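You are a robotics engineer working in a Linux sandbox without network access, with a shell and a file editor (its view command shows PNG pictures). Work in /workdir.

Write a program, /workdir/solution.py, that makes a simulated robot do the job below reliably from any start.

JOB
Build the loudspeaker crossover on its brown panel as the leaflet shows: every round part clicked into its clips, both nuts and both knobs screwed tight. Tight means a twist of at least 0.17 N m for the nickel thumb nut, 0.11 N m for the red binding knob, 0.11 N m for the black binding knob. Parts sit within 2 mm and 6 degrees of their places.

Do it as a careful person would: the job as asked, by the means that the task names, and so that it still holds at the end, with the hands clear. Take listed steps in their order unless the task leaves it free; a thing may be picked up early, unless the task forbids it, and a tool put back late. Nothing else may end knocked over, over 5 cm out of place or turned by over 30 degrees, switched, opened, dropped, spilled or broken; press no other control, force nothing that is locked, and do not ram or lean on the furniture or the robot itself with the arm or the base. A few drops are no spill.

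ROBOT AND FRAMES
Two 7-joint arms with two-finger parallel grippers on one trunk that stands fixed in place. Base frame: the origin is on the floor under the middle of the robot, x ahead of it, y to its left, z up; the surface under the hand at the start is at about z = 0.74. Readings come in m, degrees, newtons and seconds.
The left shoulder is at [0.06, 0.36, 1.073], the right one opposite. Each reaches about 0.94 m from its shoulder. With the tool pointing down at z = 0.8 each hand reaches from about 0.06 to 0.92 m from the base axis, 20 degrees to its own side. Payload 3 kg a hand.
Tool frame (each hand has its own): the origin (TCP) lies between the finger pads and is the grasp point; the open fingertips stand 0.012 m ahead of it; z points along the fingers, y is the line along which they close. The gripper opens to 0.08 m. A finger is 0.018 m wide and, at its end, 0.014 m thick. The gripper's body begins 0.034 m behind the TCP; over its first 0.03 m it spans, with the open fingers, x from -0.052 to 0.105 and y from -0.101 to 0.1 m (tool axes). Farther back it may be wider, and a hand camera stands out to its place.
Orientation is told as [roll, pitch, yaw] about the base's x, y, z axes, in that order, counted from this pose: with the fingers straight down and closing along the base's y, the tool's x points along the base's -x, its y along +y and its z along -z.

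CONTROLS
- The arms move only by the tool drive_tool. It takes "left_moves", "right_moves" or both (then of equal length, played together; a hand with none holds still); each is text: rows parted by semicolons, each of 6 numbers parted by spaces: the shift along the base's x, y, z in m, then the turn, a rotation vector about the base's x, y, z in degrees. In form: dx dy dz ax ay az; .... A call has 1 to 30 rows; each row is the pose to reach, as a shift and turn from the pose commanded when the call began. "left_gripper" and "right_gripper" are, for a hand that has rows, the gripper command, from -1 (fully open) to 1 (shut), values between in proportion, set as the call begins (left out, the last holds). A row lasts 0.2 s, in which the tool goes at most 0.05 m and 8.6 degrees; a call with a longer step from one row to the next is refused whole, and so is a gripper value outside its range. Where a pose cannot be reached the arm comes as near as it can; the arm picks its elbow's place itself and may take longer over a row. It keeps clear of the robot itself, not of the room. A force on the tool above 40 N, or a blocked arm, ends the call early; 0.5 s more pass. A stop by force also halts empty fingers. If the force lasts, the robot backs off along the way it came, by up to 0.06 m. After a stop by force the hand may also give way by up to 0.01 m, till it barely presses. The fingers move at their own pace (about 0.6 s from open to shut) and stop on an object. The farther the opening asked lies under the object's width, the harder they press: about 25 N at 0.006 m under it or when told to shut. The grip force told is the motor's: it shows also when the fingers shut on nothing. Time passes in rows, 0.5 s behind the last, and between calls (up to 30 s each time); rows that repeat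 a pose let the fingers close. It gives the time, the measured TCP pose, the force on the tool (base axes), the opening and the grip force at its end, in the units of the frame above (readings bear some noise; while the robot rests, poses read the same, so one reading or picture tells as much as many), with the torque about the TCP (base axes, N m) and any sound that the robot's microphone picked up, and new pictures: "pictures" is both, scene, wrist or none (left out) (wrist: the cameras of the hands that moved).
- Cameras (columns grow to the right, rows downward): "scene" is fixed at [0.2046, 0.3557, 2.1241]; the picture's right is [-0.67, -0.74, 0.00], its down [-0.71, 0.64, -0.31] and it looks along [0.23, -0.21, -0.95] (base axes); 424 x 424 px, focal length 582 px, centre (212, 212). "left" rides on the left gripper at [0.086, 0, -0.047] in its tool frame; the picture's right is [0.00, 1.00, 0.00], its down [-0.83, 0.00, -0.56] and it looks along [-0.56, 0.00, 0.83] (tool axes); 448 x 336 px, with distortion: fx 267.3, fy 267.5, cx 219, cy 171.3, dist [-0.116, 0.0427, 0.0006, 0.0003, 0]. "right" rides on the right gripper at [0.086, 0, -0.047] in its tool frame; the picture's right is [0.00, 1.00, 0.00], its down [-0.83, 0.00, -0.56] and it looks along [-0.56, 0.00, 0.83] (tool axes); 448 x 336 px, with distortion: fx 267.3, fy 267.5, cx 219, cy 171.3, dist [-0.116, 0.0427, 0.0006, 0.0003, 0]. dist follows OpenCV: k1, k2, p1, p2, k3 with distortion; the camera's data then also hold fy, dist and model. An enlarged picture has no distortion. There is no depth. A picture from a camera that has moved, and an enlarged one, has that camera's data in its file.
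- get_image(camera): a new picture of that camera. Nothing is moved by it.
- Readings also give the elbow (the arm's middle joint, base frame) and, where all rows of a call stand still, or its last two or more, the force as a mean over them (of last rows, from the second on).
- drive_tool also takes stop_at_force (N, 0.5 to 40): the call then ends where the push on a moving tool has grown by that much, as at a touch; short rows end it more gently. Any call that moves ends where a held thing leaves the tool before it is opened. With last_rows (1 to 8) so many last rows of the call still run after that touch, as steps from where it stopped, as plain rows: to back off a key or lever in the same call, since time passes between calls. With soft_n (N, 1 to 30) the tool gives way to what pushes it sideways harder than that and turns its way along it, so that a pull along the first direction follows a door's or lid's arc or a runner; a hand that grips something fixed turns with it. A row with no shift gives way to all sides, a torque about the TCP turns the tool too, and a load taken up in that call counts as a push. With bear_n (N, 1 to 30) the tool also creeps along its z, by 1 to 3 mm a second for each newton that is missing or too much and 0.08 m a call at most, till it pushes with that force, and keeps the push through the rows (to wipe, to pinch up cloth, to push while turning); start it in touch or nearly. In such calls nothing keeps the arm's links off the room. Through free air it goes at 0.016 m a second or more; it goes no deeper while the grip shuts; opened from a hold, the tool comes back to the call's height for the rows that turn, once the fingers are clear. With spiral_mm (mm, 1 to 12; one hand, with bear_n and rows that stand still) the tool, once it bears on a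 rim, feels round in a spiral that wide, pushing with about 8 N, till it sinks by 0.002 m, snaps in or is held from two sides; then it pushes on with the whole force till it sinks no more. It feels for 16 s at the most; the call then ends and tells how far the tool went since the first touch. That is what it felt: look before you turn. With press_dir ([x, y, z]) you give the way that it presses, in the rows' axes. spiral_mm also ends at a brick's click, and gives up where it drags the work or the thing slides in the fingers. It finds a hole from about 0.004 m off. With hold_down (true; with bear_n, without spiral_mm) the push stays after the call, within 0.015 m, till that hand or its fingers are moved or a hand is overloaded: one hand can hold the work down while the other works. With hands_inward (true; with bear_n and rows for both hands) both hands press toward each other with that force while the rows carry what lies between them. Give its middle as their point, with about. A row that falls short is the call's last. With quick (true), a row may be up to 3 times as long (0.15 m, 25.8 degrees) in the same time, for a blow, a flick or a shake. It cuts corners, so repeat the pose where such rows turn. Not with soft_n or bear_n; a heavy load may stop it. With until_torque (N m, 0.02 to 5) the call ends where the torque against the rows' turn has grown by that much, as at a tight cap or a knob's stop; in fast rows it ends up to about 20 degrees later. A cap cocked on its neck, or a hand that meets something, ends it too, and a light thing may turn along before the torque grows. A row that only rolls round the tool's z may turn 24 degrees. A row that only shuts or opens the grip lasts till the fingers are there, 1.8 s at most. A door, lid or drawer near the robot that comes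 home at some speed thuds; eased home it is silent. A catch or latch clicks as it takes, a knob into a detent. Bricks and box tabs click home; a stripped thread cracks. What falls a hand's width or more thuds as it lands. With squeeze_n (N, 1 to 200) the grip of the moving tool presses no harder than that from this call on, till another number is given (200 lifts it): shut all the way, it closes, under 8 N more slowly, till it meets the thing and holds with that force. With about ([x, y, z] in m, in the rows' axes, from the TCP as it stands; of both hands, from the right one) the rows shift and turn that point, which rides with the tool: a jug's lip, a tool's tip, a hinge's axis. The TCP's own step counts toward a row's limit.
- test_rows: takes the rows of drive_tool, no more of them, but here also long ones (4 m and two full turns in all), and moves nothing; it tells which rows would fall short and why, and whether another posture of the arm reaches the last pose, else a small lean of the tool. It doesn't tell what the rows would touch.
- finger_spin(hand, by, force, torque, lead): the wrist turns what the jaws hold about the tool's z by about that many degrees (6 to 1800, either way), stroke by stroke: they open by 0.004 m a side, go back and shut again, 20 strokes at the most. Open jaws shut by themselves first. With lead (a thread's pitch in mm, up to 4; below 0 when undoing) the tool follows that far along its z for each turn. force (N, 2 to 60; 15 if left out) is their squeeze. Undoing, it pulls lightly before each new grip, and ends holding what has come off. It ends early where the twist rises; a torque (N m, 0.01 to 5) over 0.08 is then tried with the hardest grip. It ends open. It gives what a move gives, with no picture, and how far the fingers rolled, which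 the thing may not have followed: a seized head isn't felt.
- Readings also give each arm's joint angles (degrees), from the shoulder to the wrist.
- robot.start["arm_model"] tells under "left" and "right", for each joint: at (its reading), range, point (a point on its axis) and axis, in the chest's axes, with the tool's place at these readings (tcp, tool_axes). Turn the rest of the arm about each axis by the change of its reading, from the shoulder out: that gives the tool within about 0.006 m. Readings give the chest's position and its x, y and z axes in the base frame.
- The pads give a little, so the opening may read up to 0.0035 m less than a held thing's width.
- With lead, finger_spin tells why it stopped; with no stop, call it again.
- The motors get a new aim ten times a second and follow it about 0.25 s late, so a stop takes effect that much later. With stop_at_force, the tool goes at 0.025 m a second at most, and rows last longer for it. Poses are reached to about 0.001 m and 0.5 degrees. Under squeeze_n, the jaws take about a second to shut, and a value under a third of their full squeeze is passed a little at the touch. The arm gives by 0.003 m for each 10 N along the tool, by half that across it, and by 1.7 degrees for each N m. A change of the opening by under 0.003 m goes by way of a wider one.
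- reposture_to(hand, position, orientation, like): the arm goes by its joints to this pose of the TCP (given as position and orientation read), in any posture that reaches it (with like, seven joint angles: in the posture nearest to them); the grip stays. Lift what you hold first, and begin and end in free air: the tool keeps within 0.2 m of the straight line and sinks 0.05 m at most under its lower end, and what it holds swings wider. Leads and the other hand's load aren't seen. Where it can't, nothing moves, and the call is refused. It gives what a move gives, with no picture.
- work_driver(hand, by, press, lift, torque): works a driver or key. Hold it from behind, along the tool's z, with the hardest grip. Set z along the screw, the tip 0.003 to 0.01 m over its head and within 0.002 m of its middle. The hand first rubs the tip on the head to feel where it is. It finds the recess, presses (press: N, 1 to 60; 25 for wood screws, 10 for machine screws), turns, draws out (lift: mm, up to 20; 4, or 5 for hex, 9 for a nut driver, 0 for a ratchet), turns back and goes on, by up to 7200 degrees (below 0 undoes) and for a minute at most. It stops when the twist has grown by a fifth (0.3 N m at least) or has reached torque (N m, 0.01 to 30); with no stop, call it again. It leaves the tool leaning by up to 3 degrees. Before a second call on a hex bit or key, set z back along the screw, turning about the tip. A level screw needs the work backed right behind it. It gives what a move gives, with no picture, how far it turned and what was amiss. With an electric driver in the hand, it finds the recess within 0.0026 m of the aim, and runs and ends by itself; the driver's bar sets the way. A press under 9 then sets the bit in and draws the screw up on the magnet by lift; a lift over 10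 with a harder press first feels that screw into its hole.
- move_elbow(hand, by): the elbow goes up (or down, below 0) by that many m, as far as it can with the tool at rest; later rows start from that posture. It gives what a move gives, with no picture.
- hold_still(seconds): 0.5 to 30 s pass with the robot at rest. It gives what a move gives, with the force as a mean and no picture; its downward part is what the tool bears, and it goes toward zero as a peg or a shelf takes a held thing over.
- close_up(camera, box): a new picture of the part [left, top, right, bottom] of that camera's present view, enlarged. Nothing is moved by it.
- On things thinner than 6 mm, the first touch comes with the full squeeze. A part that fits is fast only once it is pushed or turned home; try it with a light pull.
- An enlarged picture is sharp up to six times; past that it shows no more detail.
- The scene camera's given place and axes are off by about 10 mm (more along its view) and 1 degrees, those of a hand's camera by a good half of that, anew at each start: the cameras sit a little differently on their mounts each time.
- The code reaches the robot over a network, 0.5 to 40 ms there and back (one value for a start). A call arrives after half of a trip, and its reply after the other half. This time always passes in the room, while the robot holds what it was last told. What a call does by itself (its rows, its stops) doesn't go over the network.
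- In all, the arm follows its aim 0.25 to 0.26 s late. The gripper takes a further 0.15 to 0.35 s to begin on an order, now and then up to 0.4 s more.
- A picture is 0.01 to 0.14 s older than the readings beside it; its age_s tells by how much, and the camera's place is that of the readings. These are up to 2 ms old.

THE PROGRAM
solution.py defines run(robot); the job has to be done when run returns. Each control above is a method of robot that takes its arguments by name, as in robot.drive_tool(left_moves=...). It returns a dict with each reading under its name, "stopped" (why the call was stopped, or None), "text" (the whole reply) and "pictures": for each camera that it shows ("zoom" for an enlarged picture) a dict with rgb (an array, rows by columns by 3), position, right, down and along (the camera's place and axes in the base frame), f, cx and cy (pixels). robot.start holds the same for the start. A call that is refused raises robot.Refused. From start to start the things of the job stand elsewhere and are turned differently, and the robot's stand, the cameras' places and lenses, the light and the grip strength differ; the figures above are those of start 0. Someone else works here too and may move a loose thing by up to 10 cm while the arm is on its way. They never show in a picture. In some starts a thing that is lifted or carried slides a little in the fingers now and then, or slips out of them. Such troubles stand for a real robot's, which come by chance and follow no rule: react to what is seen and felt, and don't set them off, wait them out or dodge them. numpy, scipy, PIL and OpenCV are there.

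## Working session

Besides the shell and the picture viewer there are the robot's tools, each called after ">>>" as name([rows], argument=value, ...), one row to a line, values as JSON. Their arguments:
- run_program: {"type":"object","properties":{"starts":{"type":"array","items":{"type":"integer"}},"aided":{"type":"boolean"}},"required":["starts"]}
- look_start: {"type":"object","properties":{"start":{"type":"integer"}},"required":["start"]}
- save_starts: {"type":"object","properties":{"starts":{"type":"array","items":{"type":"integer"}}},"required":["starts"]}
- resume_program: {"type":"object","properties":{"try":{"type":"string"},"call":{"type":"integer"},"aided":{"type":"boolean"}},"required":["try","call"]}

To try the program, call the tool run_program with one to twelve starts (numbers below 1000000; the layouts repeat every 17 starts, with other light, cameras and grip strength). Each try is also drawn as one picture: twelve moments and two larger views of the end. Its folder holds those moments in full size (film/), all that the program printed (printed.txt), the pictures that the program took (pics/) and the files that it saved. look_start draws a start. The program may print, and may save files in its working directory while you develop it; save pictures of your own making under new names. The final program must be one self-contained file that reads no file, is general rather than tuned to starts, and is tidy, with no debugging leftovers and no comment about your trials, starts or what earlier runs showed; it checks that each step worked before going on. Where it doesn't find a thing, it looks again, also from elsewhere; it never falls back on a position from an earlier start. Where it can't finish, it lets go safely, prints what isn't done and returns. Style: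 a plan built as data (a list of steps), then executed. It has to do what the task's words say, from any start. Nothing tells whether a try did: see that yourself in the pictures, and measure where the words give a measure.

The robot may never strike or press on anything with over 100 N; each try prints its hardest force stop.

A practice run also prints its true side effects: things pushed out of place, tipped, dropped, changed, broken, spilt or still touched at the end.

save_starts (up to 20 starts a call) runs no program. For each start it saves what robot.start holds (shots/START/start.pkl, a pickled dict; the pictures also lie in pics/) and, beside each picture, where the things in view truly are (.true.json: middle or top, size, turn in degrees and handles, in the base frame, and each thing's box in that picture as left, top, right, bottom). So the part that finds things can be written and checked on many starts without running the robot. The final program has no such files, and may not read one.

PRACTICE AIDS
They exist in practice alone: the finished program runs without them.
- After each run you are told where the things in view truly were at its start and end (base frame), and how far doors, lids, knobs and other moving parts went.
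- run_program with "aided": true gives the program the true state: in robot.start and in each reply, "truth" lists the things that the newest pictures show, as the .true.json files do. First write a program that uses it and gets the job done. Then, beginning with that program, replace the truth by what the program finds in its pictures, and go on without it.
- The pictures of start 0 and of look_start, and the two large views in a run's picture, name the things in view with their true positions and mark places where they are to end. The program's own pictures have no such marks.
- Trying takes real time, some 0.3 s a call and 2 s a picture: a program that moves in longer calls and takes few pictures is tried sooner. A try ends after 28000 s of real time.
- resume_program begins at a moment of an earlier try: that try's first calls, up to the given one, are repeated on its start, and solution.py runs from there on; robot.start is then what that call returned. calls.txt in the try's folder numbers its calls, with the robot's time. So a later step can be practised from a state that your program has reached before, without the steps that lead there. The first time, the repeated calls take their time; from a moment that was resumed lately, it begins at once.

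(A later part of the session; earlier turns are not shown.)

```bash
cd /workdir && cat src/f_bench.py
```

```text
# ---------------------------------------------------------------- the work

class Bench:
    """What the robot knows of the work, and the ways in which it looks at it and handles it."""

    def __init__(self, robot):
        self.arms = [Arm(robot, 'left'), Arm(robot, 'right')]
        self.panel = self.table = self.held = None
        self.loose, self.phantoms, self.done, self.tried = [], [], [], []

    def fitted(self):
        return [step.seated(self.panel) for step in self.done]

    def room(self, without=None):
        parts = [part for part in self.loose + self.fitted() if part is not without]
        return Room(self.table, self.table.with_parts(self.table.with_panel(self.panel), parts))

    def carried(self):
        return self.held.out_of(self.arm.place, self.arm.axes)

    def holds(self):
        """Whether the fingers stand as far apart as the held part is wide."""
        kind = self.held.kind
        return -0.0045 < self.arm.width - (kind.length if abs(self.held.axis[1]) > 0.7 else 2 * kind.radius) < 0.002

    # ------------------------------------------------------------ getting about

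    def travel(self, place, axes, opening=None):
        """Takes the working hand to a pose: straight if the way is free, else over what is in the way."""
        arm, top = self.arm, -np.inf
        brisk = self.held is None and np.linalg.norm(np.r_[place - arm.place, turn_between(arm.axes, axes) * MM]) > 0.08
        if self.table:
            room, poses = self.room(), arm.way(place, axes, 0.004, 3)
            points = np.vstack([BODY, fingers(arm.width), fingers(opening or arm.width)] +
                               ([surface(self.held, 4.0)] if self.held else []))
            lack = room.sunk(room.highest, poses[:, :3], np.array([leaning(pose) for pose in poses]), points).max(1)
            lack += 0.025 if brisk else 0.008
            top = (poses[:, 2] + lack).max() if lack.max() > 0 else top
        if top > arm.place[2]:
            arm.move(np.r_[arm.place[:2], top])
        arm.move(np.r_[place[:2], max(top, place[2])], axes, brisk, opening=opening)
        if top > place[2]:
            arm.move(place, axes)

    def park(self):
        self.travel(PARKED * np.array([1, self.arm.outward, 1]), TOOL_DOWN)

    def use(self, arm):
        if arm is not self.arm:
            self.park()
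            self.arm = arm

    # ------------------------------------------------------------ finding things

    def spot_panel(self):
        """The panel's rough place, from high above."""
        for ahead, outward in ((0.42, 0.08), (0.5, 0.2), (0.4, -0.05), (0.35, 0.3)):
            self.travel(np.array([ahead, outward * self.arm.outward, 1.05]), TOOL_DOWN)
            match, panel, _ = spot_panel(self.arm.picture())
            log('spot', round(match, 2), panel)  #DEV
            if match > 0.5:
                return panel
        raise Trouble('the panel is not to be seen')

    def get_bearings(self):
        """Finds the panel, calibrates each camera on it, and maps the table."""
        self.arm, sights = self.arms[1], []
        for arm in self.arms:
            self.use(arm)
            for attempt in range(3):
                found = calibrate(arm, self.spot_panel() if attempt or self.panel is None else self.panel)
                if found is not None:
                    break
            else:
                raise Trouble('the %s camera cannot be calibrated on the panel' % arm.side)
            self.panel = found
            sights += self.overlook(self.panel, SURVEY_VIEWS)
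        self.map_table(sights)

    def overlook(self, middle, stations):
        """Wide views from stations round a place."""
        arm, sights = self.arm, []
        for ahead, outward, yaw in stations:
            axes = attitude(yaw=yaw)
            place = [min(middle[0] + ahead, self.panel[0] + 0.185), middle[1] + arm.outward * outward, SURVEY_Z]
            self.travel(arm.within_reach(np.array(place), axes), axes)
            sights.append(arm.sight())
        return sights

    def map_table(self, sights):
        self.table = Table(self.panel, sights)
        wanted = Counter(step.kind for step in PLAN if step not in self.done)
        self.loose = self.table.find_parts(self.panel, wanted, self.fitted(), self.phantoms)
        self.table.level(self.panel, self.loose + self.fitted())
        log('found', len(self.loose), 'of', sum(wanted.values()), [(p.kind.name[:9], round(p.match, 2)) for p in self.loose if p.match < 0.62])  #DEV
        keep('map', self, sights)  #DEV

    def survey(self):
        """Looks over the whole table anew."""
        sights, middle = [], self.panel[:2] + np.random.default_rng(len(self.phantoms)).uniform(-0.02, 0.02, 2)
        for arm in sorted(self.arms, key=lambda arm: arm is not self.arm):
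            self.use(arm)
            sights += self.overlook(middle, SURVEY_VIEWS)
        self.map_table(sights)

    def search_near(self, kind, place):
        """Looks for one part round the place where it last was."""
        self.table.take(self.overlook(place, SEARCH_VIEWS))
        finds = self.table.find_parts(self.panel, {kind: 1}, self.loose + self.fitted(), self.phantoms)
        log('search', kind.name, place, finds and (finds[0].centre, finds[0].axis, finds[0].match))  #DEV
        self.loose += [part for part in finds if np.linalg.norm(part.centre - place) < 0.25]

    def track_panel(self, tiles):
        """Takes the panel's place anew from its print; tells whether enough of it was seen."""
        covers = self.fitted() + ([self.carried()] if self.held else [])
        panel, count = follow_panel(tiles, self.panel, self.arm.mount, covers)
        log('track', count, ((panel - self.panel) * 1000).round(1), true_panel(panel))  #DEV
        if count >= 25:
            self.panel = panel
        return count >= 25

    def find_panel(self):
        """Finds the panel again after it has been moved."""
        self.panel = self.spot_panel()
        self.travel(self.arm.facing(self.panel[:3], 0.23, TOOL_DOWN), TOOL_DOWN)
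        if not self.track_panel(self.arm.tiles()):
            raise Trouble('the print on the panel is not to be seen')

    def look_at(self, part, pose):
        """The part as two close views show it; the hand ends just short of a pose in which it would hold it."""
        arm, sights = self.arm, []
        size = math.hypot(part.kind.radius, part.kind.length / 2)
        room, near = self.room(part), pose.back(0.03 + max(part.kind.length / 2 * abs(part.axis[2]), part.kind.radius))
        sides = near - 0.025 * pose.axes[:, 2] + np.outer([-0.045, 0.045], pose.axes[:, 1])
        axes = np.array([pose.axes] * 2)
        costs = room.crowding(sides, axes, np.full(2, pose.opening)) + arm.strain(sides, axes)
        aside = sides[(costs + np.linalg.norm(sides - arm.place, axis=1)).argmin()]
        aside[2] += max(room.sunk(room.highest, aside[None], axes[:1], BODY).max() + 0.01, 0)
        for place in (arm.within_reach(aside, pose.axes), near):
            self.travel(place, pose.axes, pose.opening)
            sights.append(Sight(arm.zoom_on(part.centre, size + 0.02), arm.white))
        found = refine(part, sights, 1.5, 4)
        if found.match < SURE:
            penalty = self.table.resting(part.kind)
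            tries = [part] + guesses(part.kind, part.centre[:2], sights, penalty, 8.0)
            tries = [refine(refine(guess, sights, 4, 15, 1.0, penalty), sights, 1.5, 5) for guess in tries]
            found = max(tries + [found], key=lambda part: part.match)
        found = right_way_up(found, sights, 0.25, None)
        found.match = min(likeness(found.kind, found.centre[None], found.axis[None], [sight], 0.5)[0] for sight in sights)
        log('look', part.kind.name, round(found.match, 2), 'moved', ((found.centre - part.centre) * 1000).round(1), found.axis.round(2), true_error(found))  #DEV
        keep('look', found, sights)  #DEV
        return found

    def check_hold(self):
        """Sees how the part lies between the fingers now."""
        arm, kind = self.arm, self.held.kind
        if not self.holds():
            raise Trouble('the %s has slipped in the fingers' % kind.name)
        sights, expected = [Sight(arm.zoom(IN_HAND_BOX), arm.white)], self.carried()

        def penalty(centres, _):
            return 0.004 * np.minimum(np.linalg.norm(centres - expected.centre, axis=1) / MM, 3) ** 2

        found = refine(expected, sights, (1.5, 0.4, 1.5), (1, 5, 1), 0.15, penalty, arm.axes)
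        if found.match < SURE:
            wide = refine(expected, sights, (6, 0.4, 4), (1, 25, 1), 0.6, penalty, arm.axes, count=400)
            found = max(found, refine(wide, sights, (1.5, 0.4, 1.5), (1, 5, 1), 0.15, penalty, arm.axes), key=lambda part: part.match)
        held = found.into(arm.place, arm.axes)
        log('hold', round(found.match, 2), (held.centre * 1000).round(1), 'skew', skew(kind, held.axis).round(1), 'was', (self.held.centre * 1000).round(1), 'w', arm.width, true_error(found))  #DEV
        keep('hold', found, sights)  #DEV
        if found.match > LEAST:
            self.held = held

    # ------------------------------------------------------------ handling things

    def plan_grasp(self, part, step, near=None):
        room, seat = self.room(part), step.seated(self.panel)
        usual = Part(part.kind, np.array([0, 0, 0.006]), AHEAD if part.kind.rod else -UP)
        seats = {arm: best_seat(room, arm, usual, seat).cost for arm in self.arms}

        def bias(arm, places, axes):
            costs = 0.7 * (arm is not self.arm) + 0.1 * np.linalg.norm(axes - arm.axes, axis=(1, 2))
            for pose in self.tried:
                closing = axes[..., 1] @ pose.axes[:, 1]
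                alike = (closing * (axes[..., 2] @ pose.axes[:, 2])) ** 12
                costs = costs + (7 + 2 * closing) * alike * np.exp(-(np.linalg.norm(places - pose.place, axis=1) / 0.007) ** 2)
            if near:
                costs = costs + 3 * np.minimum(np.linalg.norm(axes - near.axes, axis=(1, 2)) + (arm is not near.arm), 1)
            return costs

        return best_grasp(room, self.arms, part, seats, step, bias)

    def choose(self, step):
        """The loose part for a step, and a way to take it; looks for it if none is known."""
        for _ in range(2):
            if not any(part.kind is step.kind for part in self.loose):
                self.survey()
        options = [(part, self.plan_grasp(part, step)) for part in self.loose if part.kind is step.kind]
        if not options:
            raise Trouble('the %s is nowhere to be seen' % step.kind.name)
        seat = step.seated(self.panel).centre
        return min(options, key=lambda o: o[1].cost + 20 * np.linalg.norm(o[0].centre - seat))

    def take(self, step):
        """Shuts the fingers on the part for a step."""
        part, grasp = self.choose(step)
        for _ in range(3):
            log('grasp', grasp.arm.side, 'cost', round(grasp.cost, 1), grasp.place, np.round(lean_and_yaw(grasp.axes)[0]), np.round(lean_and_yaw(grasp.axes)[1]), 'held', (part.into(grasp.place, grasp.axes).centre * 1000).round(1))  #DEV
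            if grasp.cost >= BARRED:
                raise Trouble('the %s is out of reach' % step.kind.name)
            self.use(grasp.arm)
            found = self.look_at(part, grasp)
            self.loose.remove(part)
            if found.match < LEAST or any(overlap(found, other) for other in self.fitted()):
                self.phantoms.append(part)
                self.tried.append(grasp)
                self.search_near(step.kind, part.centre)
                raise Trouble('the %s is not where it was seen' % step.kind.name)
            part, before = at_rest(found), grasp
            self.loose.append(part)
            grasp = self.plan_grasp(part, step, before)
            if grasp.arm is before.arm and np.linalg.norm(turn_between(grasp.axes, before.axes)) < 25:
                break
        self.use(grasp.arm)
        arm, along = self.arm, grasp.axes[:, 2]
        clear = ((grasp.place - surface(part, 3.0)) @ along).max() + FINGERTIP + 0.004
        self.tried.append(grasp)
        self.travel(grasp.back(clear + 0.012), grasp.axes, grasp.opening)
        arm.settle(grasp.back(clear), grasp.axes, 0.0008)
        met = arm.creep(grasp.place, grasp.axes, along, 0.009, 0.002, 5)
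        held = part.into(arm.place, arm.axes)
        log('down', met, (arm.axes.T @ (arm.place - grasp.place) * 1000).round(1), arm.force)  #DEV
        if met and held.waist()[2] > FINGERTIP - 0.0005:
            raise Trouble('the fingers met something beside the %s' % step.kind.name)
        if met:
            arm.shift(-0.0007 * along)
        arm.grip(0, squeeze_n=SQUEEZE)
        self.loose.remove(part)
        self.held = squared(part.into(arm.place, arm.axes))
        if not self.holds():
            width = arm.width
            self.let_go(grasp.opening)
            raise Trouble('the fingers shut to %.0f mm, not on the %s' % (width / MM, step.kind.name))

    def lift(self):
        arm = self.arm
        if arm.shift(0.012 * unit(UP - arm.axes[:, 2]), pace=0.004, stop_at_force=10)['stopped'] and self.holds():
            raise Trouble('the %s is caught on something' % self.let_go().kind.name)
        self.check_hold()

    def let_go(self, opening=0):
        """Opens the fingers a little and draws them back; the part is loose again."""
        arm, part = self.arm, self.carried()
        arm.grip(max(arm.width + 0.0075, opening))
        self.held = None
        self.loose.append(part)
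        arm.shift(-0.035 * arm.axes[:, 2], pace=0.012)
        return part

    def set_down(self):
        """Puts the held part on the free table, as nearly in its right attitude as the hand can."""
        arm = self.arm
        rest = best_rest(self.room(), self.arms, arm, self.held, self.panel)
        log('rest', round(rest.cost, 1), rest.place, np.round(lean_and_yaw(rest.axes)[0]), np.round(lean_and_yaw(rest.axes)[1]))  #DEV
        self.travel(rest.place + 0.014 * UP, rest.axes)
        self.check_hold()
        part = self.carried()
        drop = part.centre[2] - reach_down(part.kind, part.axis) - TABLE_Z
        arm.creep(arm.place - (drop + 0.002) * UP, rest.axes, -UP, 0.008, 0.0012, 2.5)
        part = self.let_go()
        self.loose[-1] = at_rest(part, 45)
        self.tried = []

    def fits(self, step, inertia):
        """The pose that brings the held part to its seat, or None if it is held too badly for that."""
        held, pose = self.held, best_seat(self.room(), self.arm, self.held, step.seated(self.panel), inertia)
        good = abs(skew(held.kind, held.axis)) < SQUARE[step.action] and abs(held.axis[1]) < 0.7
        return pose if good and pose.cost < 25 and abs(held.centre[0]) < (0.007 if held.kind.rod else 0.003) else None

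    def started(self, step):
        """Whether the held part is already some way into its clips or on its post."""
        part, seat = self.carried(), step.seated(self.panel)
        off = part.centre - seat.centre
        return np.linalg.norm(off[:2]) < 0.003 and off[2] < step.entry() - 0.002 and abs(part.axis @ seat.axis) > 0.98

    def line_up(self, step):
        """Lifts the held part and brings it just over its clips or its post. Returns the pose at its seat, or None."""
        arm = self.arm
        self.lift()
        pose = self.fits(step, 0.2)
        if pose:
            self.travel(pose.place + (step.entry() + 0.03) * UP, pose.axes)
            if not self.track_panel(arm.tiles()):
                self.find_panel()
                return self.line_up(step)
            self.check_hold()
            pose = self.fits(step, 100)
        if pose:
            arm.move(pose.place + (step.entry() + 0.004) * UP, pose.axes)
            self.check_hold()
            pose = self.fits(step, 100)
        if pose:
            arm.settle(pose.place + (step.entry() + 0.003) * UP, pose.axes)
        return pose

    def clip(self, step, pose):
        """Presses a round part into its clips."""
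        arm = self.arm
        arm.creep(pose.place + step.entry() * UP, pose.axes, -UP, 0.004, 0.0015, 3)
        met = arm.creep(pose.place - 0.001 * UP, pose.axes, -UP, 0.03, 0.001, 15)
        log('clip', met, ((arm.place - pose.place) * 1000).round(1), arm.force)  #DEV
        arm.shift(arm.force * [0.1, 0.1, 0.2] * MM)

    def slip(self, step, pose):
        """Lowers a part down its post till it rests."""
        arm = self.arm
        for _ in range(8):
            height = arm.place[2]
            met = arm.creep(pose.place - 0.0005 * UP, pose.axes, -UP, 0.003, 0.001, 3.5)
            log('slip', met, ((arm.place - pose.place) * 1000).round(1), arm.force)  #DEV
            if not met or arm.place[2] > height - 0.0006 or arm.place[2] < pose.place[2] + 0.0025:
                break
        if arm.place[2] - pose.place[2] > step.entry() - 0.0015:
            raise Trouble('the %s missed its post' % step.kind.name)

    def screw(self, step, pose):
        """Sets a nut or knob on its post, runs it down stroke by stroke and tightens it."""
        arm = self.arm
        self.slip(step, pose)
        log('caught', true_part(self.carried()))  #DEV
        seat, opening = step.seated(self.panel), 2 * step.kind.radius + 0.008
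        bottom = seat.centre[2] + step.kind.waist[:, 1].mean() * MM + FINGERTIP - step.kind.bite
        place = np.r_[seat.centre[:2], arm.place[2]]

        def new_grip():
            arm.grip(opening)
            arm.roll(arm.roll_left(1))
            arm.settle(place, attitude(yaw=lean_and_yaw(arm.axes)[1]))
            arm.grip(0, squeeze_n=SQUEEZE)

        for _ in range(14):
            stroke = arm.roll_left(-1)
            turned = arm.roll(-stroke, PITCH * stroke / 360, until_torque=0.1)
            seated = arm.reply['stopped']
            place[2] = max(place[2] + PITCH * turned / 360, bottom)
            log('stroke', round(turned), bool(seated), ((arm.place - [*place[:2], bottom]) * 1000).round(1), arm.force, arm.width, true_part(seat))  #DEV
            new_grip()
            if seated:
                turned = arm.roll(-45, pace=3, until_torque=2.4 * step.twist)
                log('tighten', round(turned), bool(arm.reply['stopped']), true_part(seat))  #DEV
                new_grip()
                turned = arm.roll(-15, pace=1.5, until_torque=1.3 * step.twist)
                log('test', round(turned), bool(arm.reply['stopped']), true_part(seat))  #DEV
                if arm.reply['stopped']:
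                    return
        self.held = seat.into(arm.place, arm.axes)
        raise Trouble('the %s does not come tight' % self.let_go().kind.name)

    def inspect(self, step, pose):
        """Looks whether the part that was just let go sits in its place."""
        part = self.loose[-1]
        found = self.look_at(step.seated(self.panel), pose)
        if not self.track_panel(self.arm.tiles()):
            self.find_panel()
        seat = step.seated(self.panel)
        off, slant = np.linalg.norm(found.centre - seat.centre), angle_between(found.axis, seat.axis)
        log('inspect', ((found.centre - seat.centre) * 1000).round(1), round(slant, 1))  #DEV
        self.loose.remove(part)
        if found.match > LEAST and off < 0.002 and (slant if found.kind.sided else min(slant, 180 - slant)) < 6:
            return
        self.loose.append(found if found.match > LEAST else part)
        raise Trouble('the %s does not sit in its place' % step.kind.name)

    def recover(self):
        """After a mishap: gets the hand empty and clear."""
        arm = self.arm
        if self.held and arm.shift(-0.02 * arm.axes[:, 2], pace=0.004, stop_at_force=8)['stopped'] and self.holds():
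            self.let_go()
        if not self.held:
            arm.shift(-0.02 * arm.axes[:, 2], pace=0.01)
        if self.held and arm.width > 0.004:
            try:
                return self.set_down()
            except Trouble:
                pass
        if self.held:
            part = self.let_go()
            self.loose.remove(part)
            self.search_near(part.kind, part.centre * [1, 1, 0] + TABLE_Z * UP)

    def carry_out(self, step):
        """Does one step of the plan and checks it; tries again where it goes wrong."""
        self.tried, self.phantoms, trouble = [], [], None
        for _ in range(ATTEMPTS):
            try:
                self.take(step)
                pose = self.started(step) and self.fits(step, 100) or self.line_up(step)
                if not pose:
                    self.set_down()
                    continue
                getattr(self, step.action)(step, pose)
                pose = replace(pose, axes=self.arm.axes)
                self.let_go()
                self.inspect(step, pose)
                self.done.append(step)
                return
            except Trouble as error:
                trouble = error
                print('%s; trying again' % error)
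                log('TROUBLE', error)  #DEV
                self.recover()
        raise trouble or Trouble('the %s cannot be taken the right way' % step.kind.name)


def at_rest(part, within=6):
    """The part set lying or standing, if it nearly is."""
    for axis in (UP, -UP, unit(part.axis * [1, 1, 0])):
        if angle_between(part.axis, axis) < within:
            sinks = reach_down(part.kind, part.axis) - reach_down(part.kind, axis) if within > 10 else 0
            return replace(part, centre=part.centre - sinks * UP, axis=axis)
    return part


def squared(held):
    """A part, in the tool frame, as the pads set it when they shut."""
    axis = LEFT * np.sign(held.axis[1]) if abs(held.axis[1]) > 0.7 else unit(held.axis * [1, 0, 1])
    return replace(held, centre=held.centre * [1, 0, 1], axis=axis)


def run(robot):
    robot = Spy(robot)  #DEV
    bench = Bench(robot)
    try:
        bench.get_bearings()
        for step in PLAN:
            log('STEP', step.kind.name, step.spot)  #DEV
            bench.carry_out(step)
    except Trouble as error:
        print('Stopped: %s.' % error)
    bench.park()
    left = [step.kind.name for step in PLAN if step not in bench.done]
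    print('Not done: %s.' % ', '.join(left) if left else 'The crossover is built.')
    report(bench)  #DEV
```

```bash
cd /workdir && cat src/c_parts.py src/c_plan.py
```

```text
# ---------------------------------------------------------------- the parts and their looks

# Colours as (brightness, red less green, blue less green) on the scale of log_colour, and how far each may stray.
COLOURS = {
    'metal': ((0.0, -0.08, 0.06), (0.5, 0.17, 0.12)),
    'nickel': ((0.15, -0.02, 0.0), (0.45, 0.07, 0.07)),
    'white': ((0.3, 0.0, -0.02), (0.3, 0.06, 0.06)),
    'cream': ((0.3, 0.01, -0.075), (0.3, 0.05, 0.04)),
    'grey': ((-0.4, -0.05, 0.08), (0.24, 0.06, 0.06)),
    'black': ((-1.1, -0.08, 0.1), (0.35, 0.15, 0.1)),
    'green': ((-0.5, -0.47, -0.28), (0.35, 0.15, 0.11)),
    'blue': ((-0.4, -0.45, 0.52), (0.35, 0.15, 0.1)),
    'red': ((-0.6, 0.98, 0.02), (0.35, 0.25, 0.13)),
    'yellow': ((-0.16, 0.15, -1.05), (0.35, 0.07, 0.22)),
    'copper': ((-0.55, 0.47, -0.44), (0.45, 0.17, 0.17)),
    'brass': ((-0.3, 0.22, -0.75), (0.35, 0.12, 0.2)),
    'hole': ((-1.2, 0.0, 0.0), (0.9, 2.0, 2.0)),
}


class Kind:
    """A turned part of a length along its axis and a width across it, in mm. Its outline runs from the middle of its
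    foot to that of its top: corners (radius, height from the middle), each with the colour of the face that follows.
    Bite is how far the fingertips should reach past the middle of its waist."""

    def __init__(self, name, colour, length, width, bite, outline):
        self.name, self.colour, self.bite = name, colour, bite * MM
        self.length, self.radius, self.rod = length * MM, width / 2 * MM, length > 2 * width
        corners = np.array([corner[:2] for corner in outline], np.float32)
        self.corners = corners
        self.sided = not np.allclose(corners, corners[::-1] * [1, -1])
        self.waist = corners[corners[:, 0] > width / 2 - 0.8][[0, -1]]
        spans = np.diff(corners, axis=0)
        lengths = np.linalg.norm(spans, axis=1)
        normals = spans[:, ::-1] * [1, -1] / lengths[:, None]
        rims, flanks, faces = [], [], []
        for i, (r, h) in enumerate(corners[1:-1]):
            count = int(np.clip(3 * r, 12, 44))
            for t in np.arange(0.5, count) * 2 * np.pi / count:
                rims.append([*revolved(r, h, t), -math.sin(t), math.cos(t), 0, *revolved(*normals[i], t),
                             *revolved(*normals[i + 1], t), 2 * np.pi * r / count])
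        for i in np.flatnonzero(lengths > 1.7):
            count = math.ceil(lengths[i] / 3)
            steps = corners[i] + np.arange(0.5, count)[:, None] / count * spans[i]
            if normals[i, 0] > 0.9:
                flanks += [[r, h, side, lengths[i] / count] for r, h in steps for side in (-1, 1)]
            mean, stray = COLOURS[outline[i][2]]
            for k, (r, h) in enumerate(steps[::2]):
                around = int(np.clip(1.2 * r, 4, 12))
                area = r * lengths[i] / around / len(steps[::2])
                faces += [[*revolved(r, h, t), *revolved(*normals[i], t), *mean, *stray, area / math.sqrt(stray[0] * stray[1])]
                          for t in (np.arange(around) + 0.38 * k) * 2 * np.pi / around]
        self.rims, self.flanks, self.faces = (np.array(rows, np.float32) for rows in (rims, flanks, faces))


def revolved(radius, height, angle):
    return radius * math.cos(angle), radius * math.sin(angle), height


def mirrored(half):
    """The outline of a part that is the same either way up, from its lower half."""
    return half + [(r, -h, half[max(i - 1, 0)][2]) for i, (r, h, _) in reversed(list(enumerate(half)))]


def rod(name, colour, length, width):
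    r, h = width / 2 - 0.2, length / 2 - 0.3
    return Kind(name, colour, length, width, 9.5,
                mirrored([(0, -h, 'metal'), (r, -h, 'metal'), (r - 0.05, 7 - h, colour)]))


def ring(name, colour, length, width, bite):
    r, h = width / 2 - 0.15, length / 2 - 0.3
    return Kind(name, colour, length, width, bite, mirrored([(0, -h, 'hole'), (3.3, -h, colour), (r, -h, colour)]))


def air_coil(name, length, width):
    r, h = width / 2, length / 2 - 0.2
    return Kind(name, 'cream', length, width, 7,
                mirrored([(0, -h, 'hole'), (3.5, -h, 'cream'), (r, -h, 'cream'), (r - 1, 1.2 - h, 'copper')]))


def knob(name, colour):
    return Kind(name, colour, 18, 18, 4,
                [(0, -8.7, 'hole'), (3.5, -8.7, colour), (8.85, -8.5, colour), (8.85, 5.5, colour),
                 (7.65, 8.7, colour), (3.5, 8.8, 'brass'), (1.75, 8.8, 'hole'), (0, 8.8, None)])


FUSE = rod('white speaker fuse', 'white', 46, 14)
RESISTOR = rod('green power resistor', 'green', 52, 14)
BLUE_CAPACITOR = rod('blue film capacitor', 'blue', 46, 16)
RED_CAPACITOR = rod('red tweeter capacitor', 'red', 50, 20)
IRON_COIL = rod('iron-cored coil', 'copper', 58, 24)
YELLOW_CAPACITOR = rod('yellow film capacitor', 'yellow', 56, 26)
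BLACK_COLLAR = ring('black post collar', 'black', 8, 20, 2.4)
RED_COLLAR = ring('red post collar', 'red', 8, 20, 2.4)
BLACK_KNOB = knob('black binding knob', 'black')
RED_KNOB = knob('red binding knob', 'red')
LARGE_COIL = air_coil('large air coil', 26, 56)
SMALL_COIL = air_coil('small air coil', 20, 42)
DISC = ring('clamp disc', 'grey', 5, 32, 4)
NUT = Kind('nickel thumb nut', 'nickel', 15, 24, 7,
           [(0, -7.4, 'hole'), (3.6, -7.4, 'nickel'), (5.8, -7.3, 'metal'), (5.9, -1.3, 'nickel'), (11.9, -1.2, 'metal'),
            (11.35, 7.35, 'nickel'), (3.6, 7.5, 'hole'), (0, 7.5, None)])


@dataclass(eq=False)
class Part:
    kind: Kind
    centre: np.ndarray
    axis: np.ndarray
    match: float = 0.0

    def waist(self):
        return self.centre + self.kind.waist[:, 1].mean() * MM * self.axis

    def out_of(self, place, axes):
        """This part, given in a frame with that place and those axes, in the base frame."""
        return Part(self.kind, place + axes @ self.centre, axes @ self.axis, self.match)

    def into(self, place, axes):
        return Part(self.kind, axes.T @ (self.centre - place), axes.T @ self.axis, self.match)


class Sight:
    """An undistorted view made ready for matching: its colours against the camera's white, and its edges."""

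    def __init__(self, view, white, valid=None):
        self.view = view
        smooth = cv2.GaussianBlur(view.rgb.astype(np.float32), (0, 0), 0.9)
        self.colour = log_colour(smooth) - np.float32(white)
        across, down = (cv2.Sobel(np.sqrt(smooth + 20), cv2.CV_32F, *order) / 8 for order in ((1, 0), (0, 1)))
        twice = np.dstack([(across ** 2 - down ** 2).sum(2), 2 * (across * down).sum(2)])
        strength = np.sqrt(np.linalg.norm(twice, axis=2)) + 1e-6
        angle = np.arctan2(twice[..., 1], twice[..., 0]) / 2
        self.valid = np.ones(strength.shape, bool) if valid is None else valid
        grain = np.percentile(strength[self.valid], 35) + 0.01
        crest = cv2.Canny(*((strength * 1000 * f(angle)).clip(-3e4, 3e4).astype(np.int16) for f in (np.cos, np.sin)),
                          2000 * grain, 2000 * grain, L2gradient=True) > 0
        weight = np.clip((strength / grain - 2) / 4, 0, 1) * (crest & self.valid)
        self.edges = (twice * (weight / strength ** 2)[..., None]).astype(np.float32)
        self.blurred = {}

    def near(self, point, radius):
        """The piece of this sight that shows what lies within radius of a point."""
        half = self.view.focal[0] * radius / ((point - self.view.place) @ self.view.axes[:, 2])
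        low, high = (np.int32(self.view.pixel(point) + k * half).clip(0, self.view.size) for k in (-1, 1))
        piece, window = copy.copy(self), np.s_[low[1]:high[1], low[0]:high[0]]
        piece.view = copy.copy(self.view)
        piece.view.centre, piece.view.size = self.view.centre - low, high - low
        piece.colour, piece.edges, piece.blurred = self.colour[window].copy(), self.edges[window].copy(), {}
        return piece

    def edge_map(self, blur):
        """Edges spread over about blur pixels, as vectors at twice the angle of their normals."""
        blur = 1.5 ** max(0, round(math.log(blur, 1.5)))
        if blur not in self.blurred:
            self.blurred[blur] = cv2.GaussianBlur(self.edges, (0, 0), blur) * np.float32(2.5 * blur)
        return self.blurred[blur]


def in_view(kind, centres, axes, sight, blur):
    """How well the edges and the colours of a view, each from 0 to 1, fit the part at each of many poses."""
    view = sight.view
    middle, along = np.float32((centres - view.place) @ view.axes / MM), np.float32(axes @ view.axes)
    rise = -(middle * along).sum(1, keepdims=True)
    toward = -middle - rise * along + np.float32(1e-3)
    out = np.linalg.norm(toward, axis=1, keepdims=True)
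    frame = np.stack([toward / out, np.cross(along, toward / out), along], 2)

    def seen(x, y, z):
        clear = np.ones((len(out), x.shape[-1]), bool)
        for radius, height in kind.waist:
            t = (height - z) / (rise - z + np.float32(1e-4))
            clear &= (t < 1e-3) | ((x + t * (out - x)) ** 2 + (y - t * y) ** 2 > (radius - 0.3) ** 2)
        return clear

    def facing(points, normals):
        return out * normals[:, 0] + rise * normals[:, 2] - (points * normals).sum(1)

    def sample(image, q):
        """The image's values at points in the camera's axes, and a weight that is small for those outside it."""
        x, y = (q[:, k] / q[:, 2] * np.float32(view.focal[k]) + np.float32(view.centre[k]) for k in (0, 1))
        within = (x > 0) & (y > 0) & (x < view.size[0] - 1) & (y < view.size[1] - 1)
        return cv2.remap(image, x, y, cv2.INTER_LINEAR), np.where(within, np.float32(1), np.float32(0.3))

    rims, flanks, faces = kind.rims, kind.flanks, kind.faces
    cos = np.minimum(flanks[:, 0] / out, 1)
    flank = np.stack([flanks[:, 0] * cos, flanks[:, 0] * flanks[:, 2] * np.sqrt(1 - cos ** 2), flanks[:, 1] + 0 * cos], 1)
    shown = np.maximum(facing(rims[:, :3], rims[:, 6:9]), facing(rims[:, :3], rims[:, 9:12])) > 0
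    weight = np.hstack([(shown & seen(*rims[:, :3].T)) * rims[:, 12],
                        ((cos < 1) & seen(*flank.swapaxes(0, 1))) * flanks[:, 3]])
    q = np.concatenate([frame @ rims[:, :3].T, frame @ flank], 2) + middle[..., None]
    run = np.concatenate([frame @ rims[:, 3:6].T, np.repeat(along[..., None], len(flanks), 2)], 2)
    u, v = (run[:, k] - q[:, k] / q[:, 2] * run[:, 2] for k in (0, 1))
    size = u * u + v * v + np.float32(1e-6)
    edges, within = sample(sight.edge_map(blur * view.focal[0] / np.median(middle[:, 2])), q)
    cos, sin = (v * v - u * u) / size, -2 * u * v / size
    agree = np.clip(edges[..., 0] * cos + edges[..., 1] * sin, 0, 1)
    weight *= np.sqrt(size) * within

    def all_round(w):
        """A sum of weights that is small where they lie on lines of one direction only."""
        return np.sqrt(np.maximum(w.sum(1) ** 2 - (w * cos).sum(1) ** 2 - (w * sin).sum(1) ** 2, 0))

    outline = all_round(agree * weight) / (all_round(weight) + 1e-6)

    colours, within = sample(sight.colour, frame @ faces[:, :3].T + middle[..., None])
    weight = np.maximum(facing(faces[:, :3], faces[:, 3:6]), 0) * seen(*faces[:, :3].T) * faces[:, 12] * within
    off = (colours - faces[:, 6:9]) / faces[:, 9:12]
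    alike = 1 / (1 + np.einsum('ijk,ijk->ij', off, off) ** 2 / 9)
    return outline, (alike * weight).sum(1) / (weight.sum(1) + 1e-6)


def likeness(kind, centres, axes, sights, blur):
    """The mean fit over the views; blur is the slack of the edges in mm."""
    fits = [in_view(kind, centres, axes, sight, blur) for sight in sights]
    return np.mean([0.65 * outline + 0.35 * colour for outline, colour in fits], 0)


def refine(part, sights, shift, tilt, finest=0.25, penalty=None, frame=np.eye(3), count=140):
    """The pose near the part's that fits the views best. Shift (mm) and tilt (degrees) say how far to search, in one
    number or in one for each axis of the frame."""
    chance = np.random.default_rng(0)
    lever = max(part.kind.radius, part.kind.length / 2) / MM
    sideways = np.linalg.svd(part.axis[None])[2][1:]

    def poses(states):
        axes = part.axis + states[:, 3:] @ sideways / lever
        return part.centre + states[:, :3] * MM, axes / np.linalg.norm(axes, axis=1, keepdims=True)

    def score(states, blur):
        centres, axes = poses(states)
        return likeness(part.kind, centres, axes, sights, blur) - (penalty(centres, axes) if penalty else 0)

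    ways = block_diag(frame * shift, sideways @ np.cross(frame.T, part.axis).T * np.radians(tilt) * lever)
    best, mean, spread = np.zeros(5), np.zeros(5), ways @ ways.T
    for _ in range(24):
        width, ways = np.linalg.eigh(spread)
        width = np.sqrt(np.abs(width))
        states = np.vstack([best, mean + chance.normal(size=(count, 5)) @ (ways * width).T])
        order = np.argsort(-score(states, max(finest, 0.5 * width[3])))[:count // 8]
        best, away = states[order[0]], states[order] - mean
        mean, spread = mean + away.mean(0), 0.25 * spread + 0.75 * away.T @ away / len(away)
        if width[-1] < 0.6 * finest:
            break
    centres, axes = poses(mean[None])
    return Part(part.kind, centres[0], axes[0], float(score(mean[None], max(0.5, 1.5 * finest))[0]))


# ---------------------------------------------------------------- the plan

@dataclass(frozen=True)
class Step:
    """One part to fit: spot is [ahead, left] from the panel's middle and base the height of the part's underside over
    the panel, in mm; twist (N m) is what makes a screwed part tight."""
    action: str
    kind: Kind
    spot: tuple
    base: float
    twist: float = 0.0

    def seated(self, panel):
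        """The part in its place."""
        half = self.kind.radius if self.kind.rod else self.kind.length / 2
        axis = turn(UP, math.degrees(panel[3])) @ LEFT if self.kind.rod else UP
        return Part(self.kind, panel_to_base(panel, [*self.spot, self.base + half / MM]), axis)

    def entry(self):
        """How far over its place the part first meets its clips or its post."""
        return 1.6 * self.kind.radius if self.kind.rod else (POST_HEIGHTS[self.spot] - self.base) * MM


LARGE_POST, SMALL_POST, RED_POST, BLACK_POST = (ring[:2] for ring in RINGS)
POST_HEIGHTS = {LARGE_POST: 41, SMALL_POST: 35, RED_POST: 21, BLACK_POST: 21}

PLAN = [
    Step('clip', FUSE, (-64, -86), 5),
    Step('clip', RESISTOR, (-27, -86), 5),
    Step('clip', RESISTOR, (10, -86), 5),
    Step('clip', BLUE_CAPACITOR, (-58, 0), 5),
    Step('clip', RED_CAPACITOR, (-10, 0), 5),
    Step('clip', IRON_COIL, (-62, 86), 5),
    Step('clip', YELLOW_CAPACITOR, (-15, 86), 5),
    Step('slip', BLACK_COLLAR, BLACK_POST, 0),
    Step('slip', RED_COLLAR, RED_POST, 0),
    Step('screw', BLACK_KNOB, BLACK_POST, 8, twist=0.11),
    Step('screw', RED_KNOB, RED_POST, 8, twist=0.11),
    Step('slip', LARGE_COIL, LARGE_POST, 0),
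    Step('slip', SMALL_COIL, SMALL_POST, 0),
    Step('slip', DISC, LARGE_POST, 26),
    Step('slip', DISC, SMALL_POST, 20),
    Step('screw', NUT, LARGE_POST, 31, twist=0.17),
    Step('screw', NUT, SMALL_POST, 25, twist=0.17),
]
```

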